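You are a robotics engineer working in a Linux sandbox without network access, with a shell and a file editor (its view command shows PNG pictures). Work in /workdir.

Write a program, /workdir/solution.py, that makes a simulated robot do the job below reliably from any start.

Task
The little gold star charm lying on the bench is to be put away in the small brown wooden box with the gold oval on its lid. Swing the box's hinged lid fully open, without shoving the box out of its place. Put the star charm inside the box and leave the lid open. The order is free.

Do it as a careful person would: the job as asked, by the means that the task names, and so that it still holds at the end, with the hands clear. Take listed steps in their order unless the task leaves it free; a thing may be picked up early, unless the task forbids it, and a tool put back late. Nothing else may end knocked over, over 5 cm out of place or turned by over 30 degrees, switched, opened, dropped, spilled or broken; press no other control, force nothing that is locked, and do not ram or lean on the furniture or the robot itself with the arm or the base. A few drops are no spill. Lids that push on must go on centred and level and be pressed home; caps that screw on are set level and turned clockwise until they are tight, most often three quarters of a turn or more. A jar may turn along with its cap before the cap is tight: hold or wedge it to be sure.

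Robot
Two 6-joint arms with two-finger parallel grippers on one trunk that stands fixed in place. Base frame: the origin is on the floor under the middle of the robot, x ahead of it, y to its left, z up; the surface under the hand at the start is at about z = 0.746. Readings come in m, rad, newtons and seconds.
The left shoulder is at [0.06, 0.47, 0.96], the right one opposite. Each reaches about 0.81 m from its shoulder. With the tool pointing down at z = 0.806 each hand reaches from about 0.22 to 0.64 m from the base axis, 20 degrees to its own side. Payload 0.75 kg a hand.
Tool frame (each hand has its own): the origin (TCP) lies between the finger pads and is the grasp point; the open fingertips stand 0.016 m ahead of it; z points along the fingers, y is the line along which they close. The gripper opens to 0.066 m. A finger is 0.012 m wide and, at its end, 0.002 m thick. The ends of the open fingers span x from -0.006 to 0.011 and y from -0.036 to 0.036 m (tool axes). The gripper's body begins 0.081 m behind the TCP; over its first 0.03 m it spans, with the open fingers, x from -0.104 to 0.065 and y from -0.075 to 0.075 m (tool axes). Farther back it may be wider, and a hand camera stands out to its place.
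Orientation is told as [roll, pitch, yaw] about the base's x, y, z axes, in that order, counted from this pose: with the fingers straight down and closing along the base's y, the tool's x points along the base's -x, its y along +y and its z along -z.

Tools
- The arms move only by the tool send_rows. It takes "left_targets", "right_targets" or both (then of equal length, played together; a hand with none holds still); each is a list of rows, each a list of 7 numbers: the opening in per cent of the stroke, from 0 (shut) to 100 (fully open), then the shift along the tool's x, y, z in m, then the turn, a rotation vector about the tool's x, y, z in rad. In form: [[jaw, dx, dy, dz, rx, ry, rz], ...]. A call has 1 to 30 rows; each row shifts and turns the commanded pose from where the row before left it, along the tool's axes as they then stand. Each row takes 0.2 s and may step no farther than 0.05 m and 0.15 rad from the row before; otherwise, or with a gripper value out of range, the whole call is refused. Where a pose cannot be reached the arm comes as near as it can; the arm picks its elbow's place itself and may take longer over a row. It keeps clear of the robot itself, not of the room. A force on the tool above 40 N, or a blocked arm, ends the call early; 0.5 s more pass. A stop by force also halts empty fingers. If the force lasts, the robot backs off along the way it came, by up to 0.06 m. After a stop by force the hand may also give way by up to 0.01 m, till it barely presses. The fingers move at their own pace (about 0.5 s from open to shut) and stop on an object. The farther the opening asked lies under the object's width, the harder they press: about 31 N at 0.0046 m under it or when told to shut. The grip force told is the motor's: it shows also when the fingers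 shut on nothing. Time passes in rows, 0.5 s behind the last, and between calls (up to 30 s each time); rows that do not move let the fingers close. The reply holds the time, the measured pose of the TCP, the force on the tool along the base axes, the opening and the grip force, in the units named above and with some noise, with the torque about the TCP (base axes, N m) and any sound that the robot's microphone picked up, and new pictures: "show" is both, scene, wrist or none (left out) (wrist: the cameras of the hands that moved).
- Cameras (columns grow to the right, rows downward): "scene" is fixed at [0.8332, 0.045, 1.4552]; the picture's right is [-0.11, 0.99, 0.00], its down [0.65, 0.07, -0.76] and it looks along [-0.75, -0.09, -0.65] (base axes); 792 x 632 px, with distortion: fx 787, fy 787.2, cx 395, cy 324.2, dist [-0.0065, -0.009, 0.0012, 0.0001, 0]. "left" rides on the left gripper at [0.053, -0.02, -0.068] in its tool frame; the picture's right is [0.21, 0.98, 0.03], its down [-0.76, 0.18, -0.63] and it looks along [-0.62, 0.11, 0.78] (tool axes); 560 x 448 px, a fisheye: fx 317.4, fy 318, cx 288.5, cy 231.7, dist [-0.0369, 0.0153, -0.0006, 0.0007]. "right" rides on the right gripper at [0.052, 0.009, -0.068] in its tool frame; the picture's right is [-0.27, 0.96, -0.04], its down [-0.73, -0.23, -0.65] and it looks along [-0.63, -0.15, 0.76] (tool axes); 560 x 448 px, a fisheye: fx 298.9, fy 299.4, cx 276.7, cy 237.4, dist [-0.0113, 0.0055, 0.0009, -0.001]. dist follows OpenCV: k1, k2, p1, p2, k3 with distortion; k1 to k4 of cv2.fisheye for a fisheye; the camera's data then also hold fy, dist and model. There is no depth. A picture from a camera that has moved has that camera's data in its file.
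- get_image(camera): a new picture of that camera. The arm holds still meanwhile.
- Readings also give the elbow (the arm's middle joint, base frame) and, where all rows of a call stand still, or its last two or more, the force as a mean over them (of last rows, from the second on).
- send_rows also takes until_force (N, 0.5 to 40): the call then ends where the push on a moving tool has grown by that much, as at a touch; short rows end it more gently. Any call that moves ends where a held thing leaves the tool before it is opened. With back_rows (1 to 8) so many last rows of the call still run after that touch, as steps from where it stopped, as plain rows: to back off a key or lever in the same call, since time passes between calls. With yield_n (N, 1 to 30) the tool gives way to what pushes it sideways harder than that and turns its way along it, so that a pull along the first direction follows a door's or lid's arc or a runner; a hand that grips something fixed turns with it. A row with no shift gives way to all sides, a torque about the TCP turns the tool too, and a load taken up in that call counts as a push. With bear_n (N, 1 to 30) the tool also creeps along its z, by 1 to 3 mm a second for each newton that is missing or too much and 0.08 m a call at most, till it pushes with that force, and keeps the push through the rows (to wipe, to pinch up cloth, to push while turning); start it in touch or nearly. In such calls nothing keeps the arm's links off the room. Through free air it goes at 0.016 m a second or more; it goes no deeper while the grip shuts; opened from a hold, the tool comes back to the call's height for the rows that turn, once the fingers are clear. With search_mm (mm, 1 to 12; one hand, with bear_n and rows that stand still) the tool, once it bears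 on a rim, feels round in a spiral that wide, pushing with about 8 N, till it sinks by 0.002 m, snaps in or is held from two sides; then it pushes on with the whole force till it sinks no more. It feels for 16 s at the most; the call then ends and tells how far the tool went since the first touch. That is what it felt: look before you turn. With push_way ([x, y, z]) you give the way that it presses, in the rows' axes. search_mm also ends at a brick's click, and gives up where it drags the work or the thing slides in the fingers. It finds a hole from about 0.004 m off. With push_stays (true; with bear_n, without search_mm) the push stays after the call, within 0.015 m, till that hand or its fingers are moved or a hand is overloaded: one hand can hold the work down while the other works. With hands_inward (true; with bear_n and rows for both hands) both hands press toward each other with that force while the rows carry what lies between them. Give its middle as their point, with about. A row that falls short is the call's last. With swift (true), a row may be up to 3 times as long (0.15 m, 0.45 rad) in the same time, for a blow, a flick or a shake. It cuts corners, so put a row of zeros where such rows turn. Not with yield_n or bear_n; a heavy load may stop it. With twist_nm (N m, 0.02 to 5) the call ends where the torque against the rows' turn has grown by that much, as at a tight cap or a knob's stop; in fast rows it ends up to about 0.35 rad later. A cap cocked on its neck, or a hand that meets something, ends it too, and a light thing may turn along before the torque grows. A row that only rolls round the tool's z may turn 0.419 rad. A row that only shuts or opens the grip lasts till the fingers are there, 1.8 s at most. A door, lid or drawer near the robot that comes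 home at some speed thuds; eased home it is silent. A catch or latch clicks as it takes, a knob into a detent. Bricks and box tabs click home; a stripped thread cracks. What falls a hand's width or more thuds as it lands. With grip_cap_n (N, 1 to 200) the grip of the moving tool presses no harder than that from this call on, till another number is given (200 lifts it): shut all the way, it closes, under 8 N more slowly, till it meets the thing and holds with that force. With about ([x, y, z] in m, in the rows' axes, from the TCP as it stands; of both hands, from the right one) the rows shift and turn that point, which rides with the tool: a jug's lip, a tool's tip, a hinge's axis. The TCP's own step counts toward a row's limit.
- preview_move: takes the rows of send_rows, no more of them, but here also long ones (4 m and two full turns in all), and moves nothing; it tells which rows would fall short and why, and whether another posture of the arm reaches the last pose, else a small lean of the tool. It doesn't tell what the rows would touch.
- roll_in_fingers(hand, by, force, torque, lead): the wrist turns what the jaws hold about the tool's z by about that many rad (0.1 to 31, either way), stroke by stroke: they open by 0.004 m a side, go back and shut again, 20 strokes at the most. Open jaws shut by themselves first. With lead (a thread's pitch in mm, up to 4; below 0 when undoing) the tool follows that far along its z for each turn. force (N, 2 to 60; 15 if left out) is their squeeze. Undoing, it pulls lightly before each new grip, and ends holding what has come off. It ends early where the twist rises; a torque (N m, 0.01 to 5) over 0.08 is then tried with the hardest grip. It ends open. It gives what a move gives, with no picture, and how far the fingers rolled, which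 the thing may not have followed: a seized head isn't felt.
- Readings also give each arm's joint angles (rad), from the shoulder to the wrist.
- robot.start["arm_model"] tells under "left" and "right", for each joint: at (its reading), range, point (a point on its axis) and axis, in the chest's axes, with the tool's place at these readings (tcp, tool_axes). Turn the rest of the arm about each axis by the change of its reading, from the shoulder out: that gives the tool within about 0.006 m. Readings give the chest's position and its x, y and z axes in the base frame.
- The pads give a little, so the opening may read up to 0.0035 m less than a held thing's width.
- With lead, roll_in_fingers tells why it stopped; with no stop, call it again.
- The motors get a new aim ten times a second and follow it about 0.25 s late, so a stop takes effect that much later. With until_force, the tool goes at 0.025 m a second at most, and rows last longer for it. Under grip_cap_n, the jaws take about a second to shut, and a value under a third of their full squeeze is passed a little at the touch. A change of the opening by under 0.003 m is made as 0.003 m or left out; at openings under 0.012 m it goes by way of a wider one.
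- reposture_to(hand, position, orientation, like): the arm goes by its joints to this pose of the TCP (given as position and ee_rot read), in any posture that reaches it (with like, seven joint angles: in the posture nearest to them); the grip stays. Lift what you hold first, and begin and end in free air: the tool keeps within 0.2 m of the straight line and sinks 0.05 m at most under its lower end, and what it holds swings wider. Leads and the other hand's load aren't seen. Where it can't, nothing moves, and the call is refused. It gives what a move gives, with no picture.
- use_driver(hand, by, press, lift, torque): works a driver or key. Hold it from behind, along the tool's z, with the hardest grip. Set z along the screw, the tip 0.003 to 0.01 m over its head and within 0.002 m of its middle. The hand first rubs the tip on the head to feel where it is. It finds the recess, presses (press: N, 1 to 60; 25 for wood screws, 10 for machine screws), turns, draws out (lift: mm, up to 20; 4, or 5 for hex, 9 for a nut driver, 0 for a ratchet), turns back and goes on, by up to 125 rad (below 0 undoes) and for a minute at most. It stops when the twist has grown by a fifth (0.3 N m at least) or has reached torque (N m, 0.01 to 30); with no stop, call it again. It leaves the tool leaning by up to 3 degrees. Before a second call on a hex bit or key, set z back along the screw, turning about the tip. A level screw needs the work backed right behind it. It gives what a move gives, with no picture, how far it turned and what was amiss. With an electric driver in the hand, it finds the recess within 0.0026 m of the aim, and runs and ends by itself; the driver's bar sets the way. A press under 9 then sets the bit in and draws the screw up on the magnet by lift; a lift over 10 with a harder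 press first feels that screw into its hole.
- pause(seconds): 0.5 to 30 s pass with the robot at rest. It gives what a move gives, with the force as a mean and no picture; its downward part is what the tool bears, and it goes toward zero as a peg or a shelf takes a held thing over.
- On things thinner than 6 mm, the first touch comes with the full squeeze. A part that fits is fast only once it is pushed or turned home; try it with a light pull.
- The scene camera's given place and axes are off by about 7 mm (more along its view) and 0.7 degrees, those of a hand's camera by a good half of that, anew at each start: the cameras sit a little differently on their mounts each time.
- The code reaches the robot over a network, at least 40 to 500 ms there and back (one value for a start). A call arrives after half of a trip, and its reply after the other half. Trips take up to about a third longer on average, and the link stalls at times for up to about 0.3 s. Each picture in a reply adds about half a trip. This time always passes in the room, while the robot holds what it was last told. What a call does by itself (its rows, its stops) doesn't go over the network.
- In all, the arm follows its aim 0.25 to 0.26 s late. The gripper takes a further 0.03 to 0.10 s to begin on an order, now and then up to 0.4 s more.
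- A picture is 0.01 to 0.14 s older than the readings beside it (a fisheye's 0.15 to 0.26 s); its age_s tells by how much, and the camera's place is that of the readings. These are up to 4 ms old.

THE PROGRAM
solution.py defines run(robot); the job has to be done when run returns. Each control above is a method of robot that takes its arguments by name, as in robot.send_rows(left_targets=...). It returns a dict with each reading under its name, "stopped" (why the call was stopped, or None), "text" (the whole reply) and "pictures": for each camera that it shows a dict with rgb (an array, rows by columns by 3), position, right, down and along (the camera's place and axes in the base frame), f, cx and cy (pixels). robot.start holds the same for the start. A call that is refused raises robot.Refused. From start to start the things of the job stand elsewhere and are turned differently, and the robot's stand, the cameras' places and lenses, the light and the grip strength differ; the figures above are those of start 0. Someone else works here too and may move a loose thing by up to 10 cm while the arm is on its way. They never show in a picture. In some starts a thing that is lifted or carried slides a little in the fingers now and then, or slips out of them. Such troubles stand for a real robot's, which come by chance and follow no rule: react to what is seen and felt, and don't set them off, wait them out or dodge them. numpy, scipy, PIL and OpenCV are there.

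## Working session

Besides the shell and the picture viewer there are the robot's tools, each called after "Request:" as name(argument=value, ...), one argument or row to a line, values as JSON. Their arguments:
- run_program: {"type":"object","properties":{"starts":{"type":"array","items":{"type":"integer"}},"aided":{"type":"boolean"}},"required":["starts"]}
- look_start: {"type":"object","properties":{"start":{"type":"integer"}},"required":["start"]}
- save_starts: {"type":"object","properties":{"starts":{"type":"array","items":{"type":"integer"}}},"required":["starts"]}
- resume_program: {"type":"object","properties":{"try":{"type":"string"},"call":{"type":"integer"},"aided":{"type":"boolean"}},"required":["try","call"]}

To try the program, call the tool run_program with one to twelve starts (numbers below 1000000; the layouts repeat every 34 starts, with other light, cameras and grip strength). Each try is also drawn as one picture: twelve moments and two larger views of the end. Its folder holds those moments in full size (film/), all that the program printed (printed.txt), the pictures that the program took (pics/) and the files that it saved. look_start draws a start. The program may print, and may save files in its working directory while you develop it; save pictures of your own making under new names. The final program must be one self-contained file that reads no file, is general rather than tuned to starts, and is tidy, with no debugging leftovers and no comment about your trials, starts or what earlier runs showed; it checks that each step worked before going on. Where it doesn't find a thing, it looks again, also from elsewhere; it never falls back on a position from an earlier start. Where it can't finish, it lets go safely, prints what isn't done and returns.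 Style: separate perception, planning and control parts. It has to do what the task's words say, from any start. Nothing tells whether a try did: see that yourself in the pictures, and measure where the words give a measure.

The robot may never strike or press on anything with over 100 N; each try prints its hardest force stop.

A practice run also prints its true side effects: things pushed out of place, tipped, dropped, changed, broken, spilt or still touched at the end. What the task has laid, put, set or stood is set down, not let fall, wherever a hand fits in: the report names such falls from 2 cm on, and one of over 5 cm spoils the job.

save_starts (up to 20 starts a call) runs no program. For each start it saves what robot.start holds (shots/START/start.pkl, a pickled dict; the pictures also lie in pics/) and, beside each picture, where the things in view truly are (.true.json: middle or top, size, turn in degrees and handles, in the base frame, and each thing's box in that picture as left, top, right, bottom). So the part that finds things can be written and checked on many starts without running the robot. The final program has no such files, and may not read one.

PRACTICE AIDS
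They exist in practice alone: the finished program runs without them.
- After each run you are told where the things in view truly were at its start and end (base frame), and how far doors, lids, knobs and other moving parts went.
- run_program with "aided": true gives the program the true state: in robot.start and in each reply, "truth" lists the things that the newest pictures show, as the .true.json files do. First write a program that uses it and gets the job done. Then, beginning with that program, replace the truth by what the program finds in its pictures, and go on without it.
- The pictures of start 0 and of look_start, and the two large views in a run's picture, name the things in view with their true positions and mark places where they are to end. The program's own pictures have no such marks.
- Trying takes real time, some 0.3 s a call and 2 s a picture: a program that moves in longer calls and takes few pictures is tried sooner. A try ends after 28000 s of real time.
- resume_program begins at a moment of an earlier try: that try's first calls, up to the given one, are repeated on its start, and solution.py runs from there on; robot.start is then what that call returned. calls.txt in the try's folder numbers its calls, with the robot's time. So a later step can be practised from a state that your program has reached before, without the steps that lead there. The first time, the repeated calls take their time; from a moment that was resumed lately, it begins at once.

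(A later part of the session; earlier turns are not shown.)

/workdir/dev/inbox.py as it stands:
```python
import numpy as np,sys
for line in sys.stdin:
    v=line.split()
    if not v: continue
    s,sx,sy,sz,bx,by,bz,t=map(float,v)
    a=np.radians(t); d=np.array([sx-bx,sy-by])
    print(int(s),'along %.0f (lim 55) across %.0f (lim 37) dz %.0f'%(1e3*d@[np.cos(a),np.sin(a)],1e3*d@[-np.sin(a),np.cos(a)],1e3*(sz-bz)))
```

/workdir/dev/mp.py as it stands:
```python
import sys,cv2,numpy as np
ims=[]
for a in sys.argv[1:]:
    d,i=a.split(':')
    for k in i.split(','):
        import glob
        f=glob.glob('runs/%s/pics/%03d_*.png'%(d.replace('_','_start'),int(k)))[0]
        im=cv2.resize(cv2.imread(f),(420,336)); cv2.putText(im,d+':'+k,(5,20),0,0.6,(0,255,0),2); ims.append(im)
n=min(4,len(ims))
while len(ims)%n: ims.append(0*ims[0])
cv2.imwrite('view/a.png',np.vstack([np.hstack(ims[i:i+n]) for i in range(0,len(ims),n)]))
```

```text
truly, at the start (base frame, m): music box lid middle [0.391, 0.108, 0.832], turned to 13.9 degrees (shut 0.0, open 100.0); star charm middle [0.314, -0.177, 0.757], turned -24.0 degrees; music box middle [0.393, 0.108, 0.785], turned 79.0 degrees; music box swan middle [0.393, 0.108, 0.789], turned to 0.0 degrees (shut 0.0, open 360.0); brush washer key middle [0.521, -0.203, 0.782], slid to -0.0 (shut 0.0, open 0.002); music box crank middle [0.457, 0.113, 0.784], turned to 0.5 degrees (shut 0.0, open 360.0); nail drill switch middle [0.445, 0.285, 0.783], slid to 0.0 (shut 0.0, open 0.008); nail drill bit middle [0.489, 0.204, 0.765], turned to 0.0 degrees (shut 0.0, open 360.0); nail drill middle [0.447, 0.281, 0.766], turned -61.0 degrees; brush washer mat middle [0.589, -0.2, 0.787], turned to -0.0 degrees (shut 0.0, open 360.0);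 brush washer middle [0.575, -0.201, 0.792], turned -88.0 degrees; make-up brush middle [0.561, -0.041, 0.764], turned 14.0 degrees; make-up brush middle [0.585, -0.1, 0.764], turned 2.0 degrees; make-up brush middle [0.584, -0.07, 0.764], turned 2.0 degrees; ring middle [0.568, 0.117, 0.761], turned -88.0 degrees; bangle middle [0.589, 0.057, 0.762], turned -88.0 degrees
truly, at the end (base frame, m): music box lid middle [0.337, 0.125, 0.859], turned to 100.0 degrees (shut 0.0, open 100.0); star charm middle [0.371, 0.092, 0.785], turned -118.0 degrees; music box middle [0.389, 0.115, 0.785], turned 79.0 degrees; gel brush middle [0.574, 0.428, 0.833], turned -88.0 degrees; gel brush middle [0.575, 0.401, 0.833], turned -88.0 degrees; bag sealer arm middle [0.454, -0.598, 0.82], turned to -0.0 degrees (shut 0.0, open 18.0); nail drill switch middle [0.445, 0.285, 0.783], slid to 0.0 (shut 0.0, open 0.008); loose nail tip middle [0.489, 0.391, 0.756], turned 37.0 degrees; emery board middle [0.484, 0.491, 0.756], turned -85.0 degrees; nail polish cap middle [0.567, 0.337, 0.809], turned -102.0 degrees; gel brush pot middle [0.575, 0.415, 0.796], turned -88.0 degrees; nail drill middle [0.447, 0.281, 0.766], turned -61.0 degrees; packing board middle [0.376, -0.599, 0.766], turned -88.0 degrees; loose nail tip middle [0.524, 0.383, 0.756], turned -68.0 degrees; emery board middle [0.517, 0.508, 0.756], turned -95.0 degrees; loose nail tip middle [0.541, 0.451, 0.756], turned -33.0 degrees
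truly, parts that move: music box lid turns from 0 (shut) to 100 (open) degrees: 13.9 at the start, 13.7 to 100 on the way, 100 at the end; music box swan turns from 0 (shut) to 360 (open) degrees: 0 at the start, -0.1 to 0 on the way, -0.1 at the end; brush washer key slides from 0 (shut) to 2 (open) mm: -0 at the start, -0 to -0 on the way, -0 at the end; music box crank turns from 0 (shut) to 360 (open) degrees: 0.5 at the start, 0.5 to 0.7 on the way, 0.7 at the end; nail drill switch slides from 0 (shut) to 8 (open) mm: 0 at the start, 0 to 0 on the way, 0 at the end; nail drill bit turns from 0 (shut) to 360 (open) degrees: 0 at the start, 0 to 0 on the way, 0 at the end; brush washer mat turns from 0 (shut) to 360 (open) degrees: -0 at the start, -0 to -0 on the way, -0 at the end; bag sealer arm turns from 0 (shut) to 18 (open) degrees: -0 at the start, -0 to -0 on the way, -0 at the end
The lid is open and the star lies in the box.

start 531: the program ran to its end; ended at 184 s after 81 calls; force stops 0; side effects: none; picture: runs/069_start531/film.png
truly, at the start (base frame, m): music box lid middle [0.336, 0.116, 0.836], turned to 18.1 degrees (shut 0.0, open 100.0); star charm middle [0.318, -0.192, 0.758], turned -92.0 degrees; music box middle [0.339, 0.115, 0.786], turned 72.0 degrees; nail polish cap middle [0.493, 0.316, 0.81], turned -57.0 degrees; nail drill switch middle [0.403, 0.31, 0.785], slid to 0.0 (shut 0.0, open 0.008); nail drill middle [0.406, 0.307, 0.768], turned -42.0 degrees; nail polish cap middle [0.543, 0.349, 0.81], turned -83.0 degrees; nail drill bit middle [0.471, 0.248, 0.766], turned to 0.0 degrees (shut 0.0, open 360.0); nail polish bottle middle [0.493, 0.316, 0.779], turned -57.0 degrees; gel brush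 middle [0.511, 0.444, 0.835], turned -86.0 degrees; nail polish cap middle [0.541, 0.385, 0.81], turned -110.0 degrees; brush washer key middle [0.477, -0.161, 0.783], slid to -0.0 (shut 0.0, open 0.002); felt cleaning pad middle [0.527, 0.223, 0.768]; gel brush middle [0.509, 0.471, 0.835], turned -86.0 degrees; music box crank middle [0.404, 0.112, 0.785], turned to 0.5 degrees (shut 0.0, open 360.0); nail polish bottle middle [0.543, 0.349, 0.779], turned -83.0 degrees
truly, at the end (base frame, m): music box lid middle [0.286, 0.135, 0.861], turned to 98.6 degrees (shut 0.0, open 100.0); star charm middle [0.308, 0.103, 0.786], turned -118.0 degrees; music box middle [0.336, 0.118, 0.786], turned 71.0 degrees; bag sealer arm middle [0.424, -0.558, 0.822], turned to -0.0 degrees (shut 0.0, open 18.0); gel brush pot middle [0.51, 0.458, 0.798], turned -86.0 degrees; nail polish cap middle [0.493, 0.316, 0.81], turned -57.0 degrees; nail polish cap middle [0.541, 0.385, 0.81], turned -110.0 degrees; nail drill switch middle [0.403, 0.31, 0.785], slid to 0.0 (shut 0.0, open 0.008); loose nail tip middle [0.425, 0.431, 0.758], turned 39.0 degrees; nail polish cap middle [0.543, 0.349, 0.81], turned -83.0 degrees; loose nail tip middle [0.461, 0.424, 0.758], turned -66.0 degrees; emery board middle [0.417, 0.531, 0.757], turned -83.0 degrees; nail drill middle [0.406, 0.307, 0.768], turned -42.0 degrees; packing board middle [0.346, -0.562, 0.767], turned -86.0 degrees; loose nail tip middle [0.476, 0.493, 0.758], turned -31.0 degrees; emery board middle [0.45, 0.548, 0.757], turned -93.0 degrees
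truly, parts that move: music box lid turns from 0 (shut) to 100 (open) degrees: 18.1 at the start, 18 to 98.6 on the way, 98.6 at the end; nail drill switch slides from 0 (shut) to 8 (open) mm: 0 at the start, 0 to 0 on the way, 0 at the end; nail drill bit turns from 0 (shut) to 360 (open) degrees: 0 at the start, 0 to 0 on the way, 0 at the end; brush washer key slides from 0 (shut) to 2 (open) mm: -0 at the start, -0 to -0 on the way, -0 at the end; music box crank turns from 0 (shut) to 360 (open) degrees: 0.5 at the start, 0.5 to 1.2 on the way, 1.2 at the end; bag sealer arm turns from 0 (shut) to 18 (open) degrees: -0 at the start, -0 to -0 on the way, -0 at the end; music box swan turns from 0 (shut) to 360 (open) degrees: 0 at the start, -0.1 to 0 on the way, -0.1 at the end; brush washer mat turns from 0 (shut) to 360 (open) degrees: -0 at the start, -0 to -0 on the way, -0 at the end
The lid is open and the star lies in the box.

start 532: the program ran to its end; ended at 259 s after 149 calls; force stops 0; side effects: none; picture: runs/069_start532/film.png
truly, at the start (base frame, m): music box lid middle [0.309, 0.039, 0.821], turned to -0.0 degrees (shut 0.0, open 100.0); star charm middle [0.29, -0.295, 0.757], turned -30.0 degrees; music box middle [0.31, 0.039, 0.785], turned -60.0 degrees; music box crank middle [0.264, -0.007, 0.784], turned to 0.6 degrees (shut 0.0, open 360.0); nail drill switch middle [0.501, 0.218, 0.783], slid to 0.0 (shut 0.0, open 0.008); nail drill middle [0.502, 0.215, 0.766], turned -68.0 degrees; nail drill bit middle [0.536, 0.133, 0.765], turned to 0.0 degrees (shut 0.0, open 360.0); brush washer mat middle [0.497, -0.279, 0.787], turned to -0.0 degrees (shut 0.0, open 360.0); ring middle [0.581, 0.038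, 0.76], turned -99.0 degrees; nail polish cap middle [0.632, 0.157, 0.809], turned -117.0 degrees; brush washer key middle [0.455, -0.333, 0.782], slid to -0.0 (shut 0.0, open 0.002); brush washer middle [0.488, -0.29, 0.792], turned -38.0 degrees; felt cleaning pad middle [0.623, 0.102, 0.767]; ring dish middle [0.591, -0.005, 0.759], turned -99.0 degrees; bangle middle [0.588, -0.021, 0.762], turned -99.0 degrees; nail polish bottle middle [0.632, 0.157, 0.777], turned -117.0 degrees
truly, at the end (base frame, m): music box lid middle [0.357, 0.07, 0.859], turned to 99.3 degrees (shut 0.0, open 100.0); star charm middle [0.342, 0.025, 0.785], turned -4.0 degrees; music box middle [0.311, 0.044, 0.785], turned -61.0 degrees; water jug middle [0.534, -0.419, 0.816], turned -117.0 degrees; brush washer key middle [0.455, -0.333, 0.782], slid to -0.0 (shut 0.0, open 0.002); bag sealer arm middle [0.374, -0.646, 0.82], turned to -0.0 degrees (shut 0.0, open 18.0); brush washer mat middle [0.497, -0.279, 0.787], turned to -0.0 degrees (shut 0.0, open 360.0); brush washer middle [0.488, -0.29, 0.792], turned -38.0 degrees; tin of wax middle [0.577, -0.501, 0.771], turned -97.0 degrees; packing board middle [0.296, -0.634, 0.766], turned -97.0 degrees; emery board middle [0.572, 0.426, 0.756], turned -94.0 degrees; gel brush middle [0.652, 0.349, 0.833], turned -97.0 degrees; gel brush middle [0.649, 0.322, 0.833], turned -97.0 degrees; bag sealer middle [0.371, -0.663, 0.779], turned -97.0 degrees; loose nail tip middle [0.561, 0.326, 0.756], turned 28.0 degrees; tin of wax middle [0.568, -0.576, 0.771], turned -97.0 degrees
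truly, parts that move: music box lid turns from 0 (shut) to 100 (open) degrees: -0 at the start, -0 to 99.3 on the way, 99.3 at the end; music box crank turns from 0 (shut) to 360 (open) degrees: 0.6 at the start, 0.6 to 2.4 on the way, 2.4 at the end; nail drill switch slides from 0 (shut) to 8 (open) mm: 0 at the start, 0 to 0 on the way, 0 at the end; nail drill bit turns from 0 (shut) to 360 (open) degrees: 0 at the start, 0 to 0 on the way, 0 at the end; brush washer mat turns from 0 (shut) to 360 (open) degrees: -0 at the start, -0 to -0 on the way, -0 at the end; brush washer key slides from 0 (shut) to 2 (open) mm: -0 at the start, -0 to -0 on the way, -0 at the end; bag sealer arm turns from 0 (shut) to 18 (open) degrees: -0 at the start, -0 to -0 on the way, -0 at the end; music box swan turns from 0 (shut) to 360 (open) degrees: -0 at the start, -0.2 to -0 on the way, -0.2 at the end
Setback: the work is not where it was.
The lid is open and the star lies in the box.

start 533: the program ran to its end; ended at 470 s after 255 calls; force stops 0; side effects: none; picture: runs/069_start533/film.png
truly, at the start (base frame, m): music box lid middle [0.274, 0.056, 0.817], turned to -0.0 degrees (shut 0.0, open 100.0); star charm middle [0.412, -0.101, 0.752], turned 4.0 degrees; music box middle [0.274, 0.056, 0.78], turned -178.0 degrees; brush washer key middle [0.457, -0.165, 0.777], slid to -0.0 (shut 0.0, open 0.002); music box crank middle [0.255, 0.117, 0.779], turned to 0.5 degrees (shut 0.0, open 360.0); brush washer mat middle [0.517, -0.135, 0.783], turned to -0.0 degrees (shut 0.0, open 360.0); brush washer middle [0.505, -0.141, 0.788], turned -63.0 degrees; make-up brush middle [0.481, 0.022, 0.759], turned 8.0 degrees; nail drill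 bit middle [0.448, 0.192, 0.76], turned to 0.0 degrees (shut 0.0, open 360.0); nail drill switch middle [0.458, 0.284, 0.779], slid to 0.0 (shut 0.0, open 0.008); make-up brush middle [0.532, -0.011, 0.759], turned 3.0 degrees; make-up brush middle [0.545, -0.052, 0.759], turned -11.0 degrees; water jug middle [0.527, -0.29, 0.812], turned -107.0 degrees; nail drill middle [0.458, 0.28, 0.762], turned -96.0 degrees; ring middle [0.517, 0.177, 0.756], turned -87.0 degrees; bangle middle [0.536, 0.116, 0.758], turned -87.0 degrees
truly, at the end (base frame, m): music box lid middle [0.278, -0.001, 0.855], turned to 98.8 degrees (shut 0.0, open 100.0); star charm middle [0.239, 0.032, 0.78], turned -163.0 degrees; music box middle [0.278, 0.052, 0.78], turned -180.0 degrees; bag sealer arm middle [0.405, -0.539, 0.816], turned to -0.0 degrees (shut 0.0, open 18.0); nail polish cap middle [0.549, 0.4, 0.804], turned -112.0 degrees; packing board middle [0.327, -0.54, 0.761], turned -87.0 degrees; nail polish cap middle [0.55, 0.364, 0.804], turned -85.0 degrees; bag sealer middle [0.406, -0.557, 0.775], turned -88.0 degrees; nail drill switch middle [0.458, 0.284, 0.779], slid to 0.0 (shut 0.0, open 0.008); water jug middle [0.527, -0.29, 0.812], turned -107.0 degrees; nail drill middle [0.458, 0.28, 0.762], turned -96.0 degrees; nail polish bottle middle [0.549, 0.4, 0.773], turned -112.0 degrees; nail polish cap middle [0.557, 0.295, 0.804], turned -20.0 degrees; nail polish bottle middle [0.55, 0.364, 0.773], turned -85.0 degrees; tin of wax middle [0.586, -0.439, 0.766], turned -87.0 degrees; nail polish bottle middle [0.557, 0.295, 0.773], turned -20.0 degrees
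truly, parts that move: music box lid turns from 0 (shut) to 100 (open) degrees: -0 at the start, -0 to 98.8 on the way, 98.8 at the end; brush washer key slides from 0 (shut) to 2 (open) mm: -0 at the start, -0 to -0 on the way, -0 at the end; music box crank turns from 0 (shut) to 360 (open) degrees: 0.5 at the start, 0.5 to 6.1 on the way, 6 at the end; brush washer mat turns from 0 (shut) to 360 (open) degrees: -0 at the start, -0 to -0 on the way, -0 at the end; nail drill bit turns from 0 (shut) to 360 (open) degrees: 0 at the start, 0 to 0 on the way, 0 at the end; nail drill switch slides from 0 (shut) to 8 (open) mm: 0 at the start, 0 to 0 on the way, 0 at the end; bag sealer arm turns from 0 (shut) to 18 (open) degrees: -0 at the start, -0 to -0 on the way, -0 at the end; music box swan turns from 0 (shut) to 360 (open) degrees: 0.1 at the start, -0.1 to 8.5 on the way, 8.5 at the end
The lid is open and the star lies in the box.

start 550: the program ran to its end; ended at 421 s after 248 calls; force stops 0; side effects: none; picture: runs/069_start550/film.png
truly, at the start (base frame, m): music box lid middle [0.317, 0.182, 0.815], turned to -0.0 degrees (shut 0.0, open 100.0); star charm middle [0.424, -0.153, 0.75], turned -70.0 degrees; music box middle [0.317, 0.182, 0.778], turned 45.0 degrees; music box crank middle [0.372, 0.15, 0.777], turned to 0.5 degrees (shut 0.0, open 360.0); nail drill bit middle [0.447, 0.228, 0.759], turned to 0.0 degrees (shut 0.0, open 360.0); nail drill switch middle [0.487, 0.311, 0.777], slid to 0.0 (shut 0.0, open 0.008); nail drill middle [0.485, 0.307, 0.76], turned -116.0 degrees; nail polish cap middle [0.603, 0.304, 0.802], turned -91.0 degrees; felt cleaning pad middle [0.582, 0.243, 0.761]; brush washer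 key middle [0.508, -0.138, 0.775], slid to -0.0 (shut 0.0, open 0.002); nail polish cap middle [0.606, 0.367, 0.802], turned -87.0 degrees; ring middle [0.581, 0.19, 0.754], turned -90.0 degrees; nail polish bottle middle [0.603, 0.304, 0.771], turned -91.0 degrees; gel brush middle [0.58, 0.464, 0.827], turned -89.0 degrees; nail polish cap middle [0.606, 0.403, 0.802], turned -114.0 degrees; loose nail tip middle [0.435, 0.493, 0.75], turned 2.0 degrees
truly, at the end (base frame, m): music box lid middle [0.279, 0.222, 0.853], turned to 99.4 degrees (shut 0.0, open 100.0); music box middle [0.317, 0.185, 0.778], turned 47.0 degrees; bag sealer arm middle [0.429, -0.531, 0.814], turned to -0.0 degrees (shut 0.0, open 18.0); gel brush middle [0.58, 0.464, 0.827], turned -89.0 degrees; gel brush middle [0.58, 0.491, 0.827], turned -89.0 degrees; packing board middle [0.351, -0.529, 0.759], turned -89.0 degrees; loose nail tip middle [0.435, 0.493, 0.75], turned 2.0 degrees; nail drill switch middle [0.487, 0.311, 0.777], slid to 0.0 (shut 0.0, open 0.008); bag sealer middle [0.429, -0.549, 0.773], turned -90.0 degrees; loose nail tip middle [0.503, 0.462, 0.75], turned -80.0 degrees; nail drill middle [0.485, 0.307, 0.76], turned -116.0 degrees; gel brush pot middle [0.58, 0.478, 0.79], turned -89.0 degrees; nail polish cap middle [0.606, 0.403, 0.802], turned -114.0 degrees; emery board middle [0.491, 0.557, 0.749], turned -86.0 degrees; nail polish cap middle [0.606, 0.367, 0.802], turned -87.0 degrees; loose nail tip middle [0.548, 0.515, 0.75], turned -34.0 degrees
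truly, parts that move: music box lid turns from 0 (shut) to 100 (open) degrees: -0 at the start, -0 to 99.4 on the way, 99.4 at the end; music box crank turns from 0 (shut) to 360 (open) degrees: 0.5 at the start, 0.5 to 3.4 on the way, 3.3 at the end; nail drill bit turns from 0 (shut) to 360 (open) degrees: 0 at the start, 0 to 0 on the way, 0 at the end; nail drill switch slides from 0 (shut) to 8 (open) mm: 0 at the start, 0 to 0 on the way, 0 at the end; brush washer key slides from 0 (shut) to 2 (open) mm: -0 at the start, -0 to -0 on the way, -0 at the end; bag sealer arm turns from 0 (shut) to 18 (open) degrees: -0 at the start, -0 to -0 on the way, -0 at the end; music box swan turns from 0 (shut) to 360 (open) degrees: 0.3 at the start, 0.3 to 0.3 on the way, 0.3 at the end; brush washer mat turns from 0 (shut) to 360 (open) degrees: -0 at the start, -0 to -0 on the way, -0 at the end
The lid is open and the star lies in the box.
```

```bash
cd /workdir; python dev/inbox.py <<'EOF'
523 .354 -.044 .78 .381 -.032 .78 54
524 .388 .005 .774 .422 -.005 .774 135
525 .372 -.015 .79 .406 -.019 .79 8
526 .394 .067 .781 .392 .102 .781 -121
527 .271 .081 .779 .309 .1 .779 52
528 .283 -.015 .786 .299 .017 .786 93
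530 .371 .092 .785 .389 .115 .785 79
531 .308 .103 .786 .336 .118 .786 71
532 .342 .025 .785 .311 .044 .785 -61
533 .239 .032 .78 .278 .052 .78 -180
EOF
cmp solution.py old/clean_069.py && echo "solution is the tested clean build"
python dev/mp.py $(for s in 529 550; do echo 069_$s:$(ls runs/069_start$s/pics | grep png | tail -1 | cut -c1-3); done)
```

```text
523 along -26 (lim 55) across 15 (lim 37) dz 0
524 along 31 (lim 55) across 17 (lim 37) dz 0
525 along -33 (lim 55) across 9 (lim 37) dz 0
526 along 29 (lim 55) across 20 (lim 37) dz 0
527 along -38 (lim 55) across 18 (lim 37) dz 0
528 along -31 (lim 55) across 18 (lim 37) dz 0
530 along -26 (lim 55) across 13 (lim 37) dz 0
531 along -23 (lim 55) across 22 (lim 37) dz 0
532 along 32 (lim 55) across 18 (lim 37) dz 0
533 along 39 (lim 55) across 20 (lim 37) dz 0
solution is the tested clean build
```

View /workdir/view/a.png

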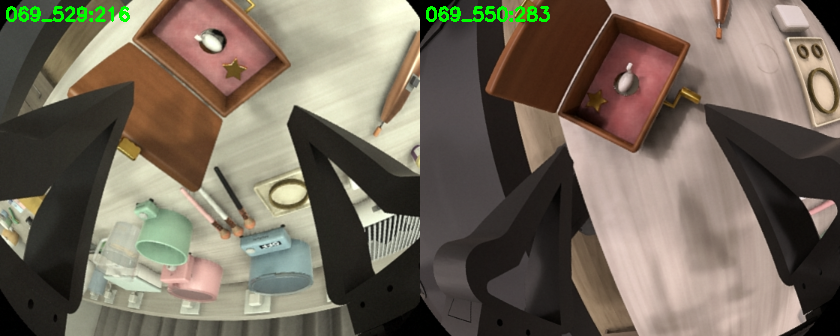

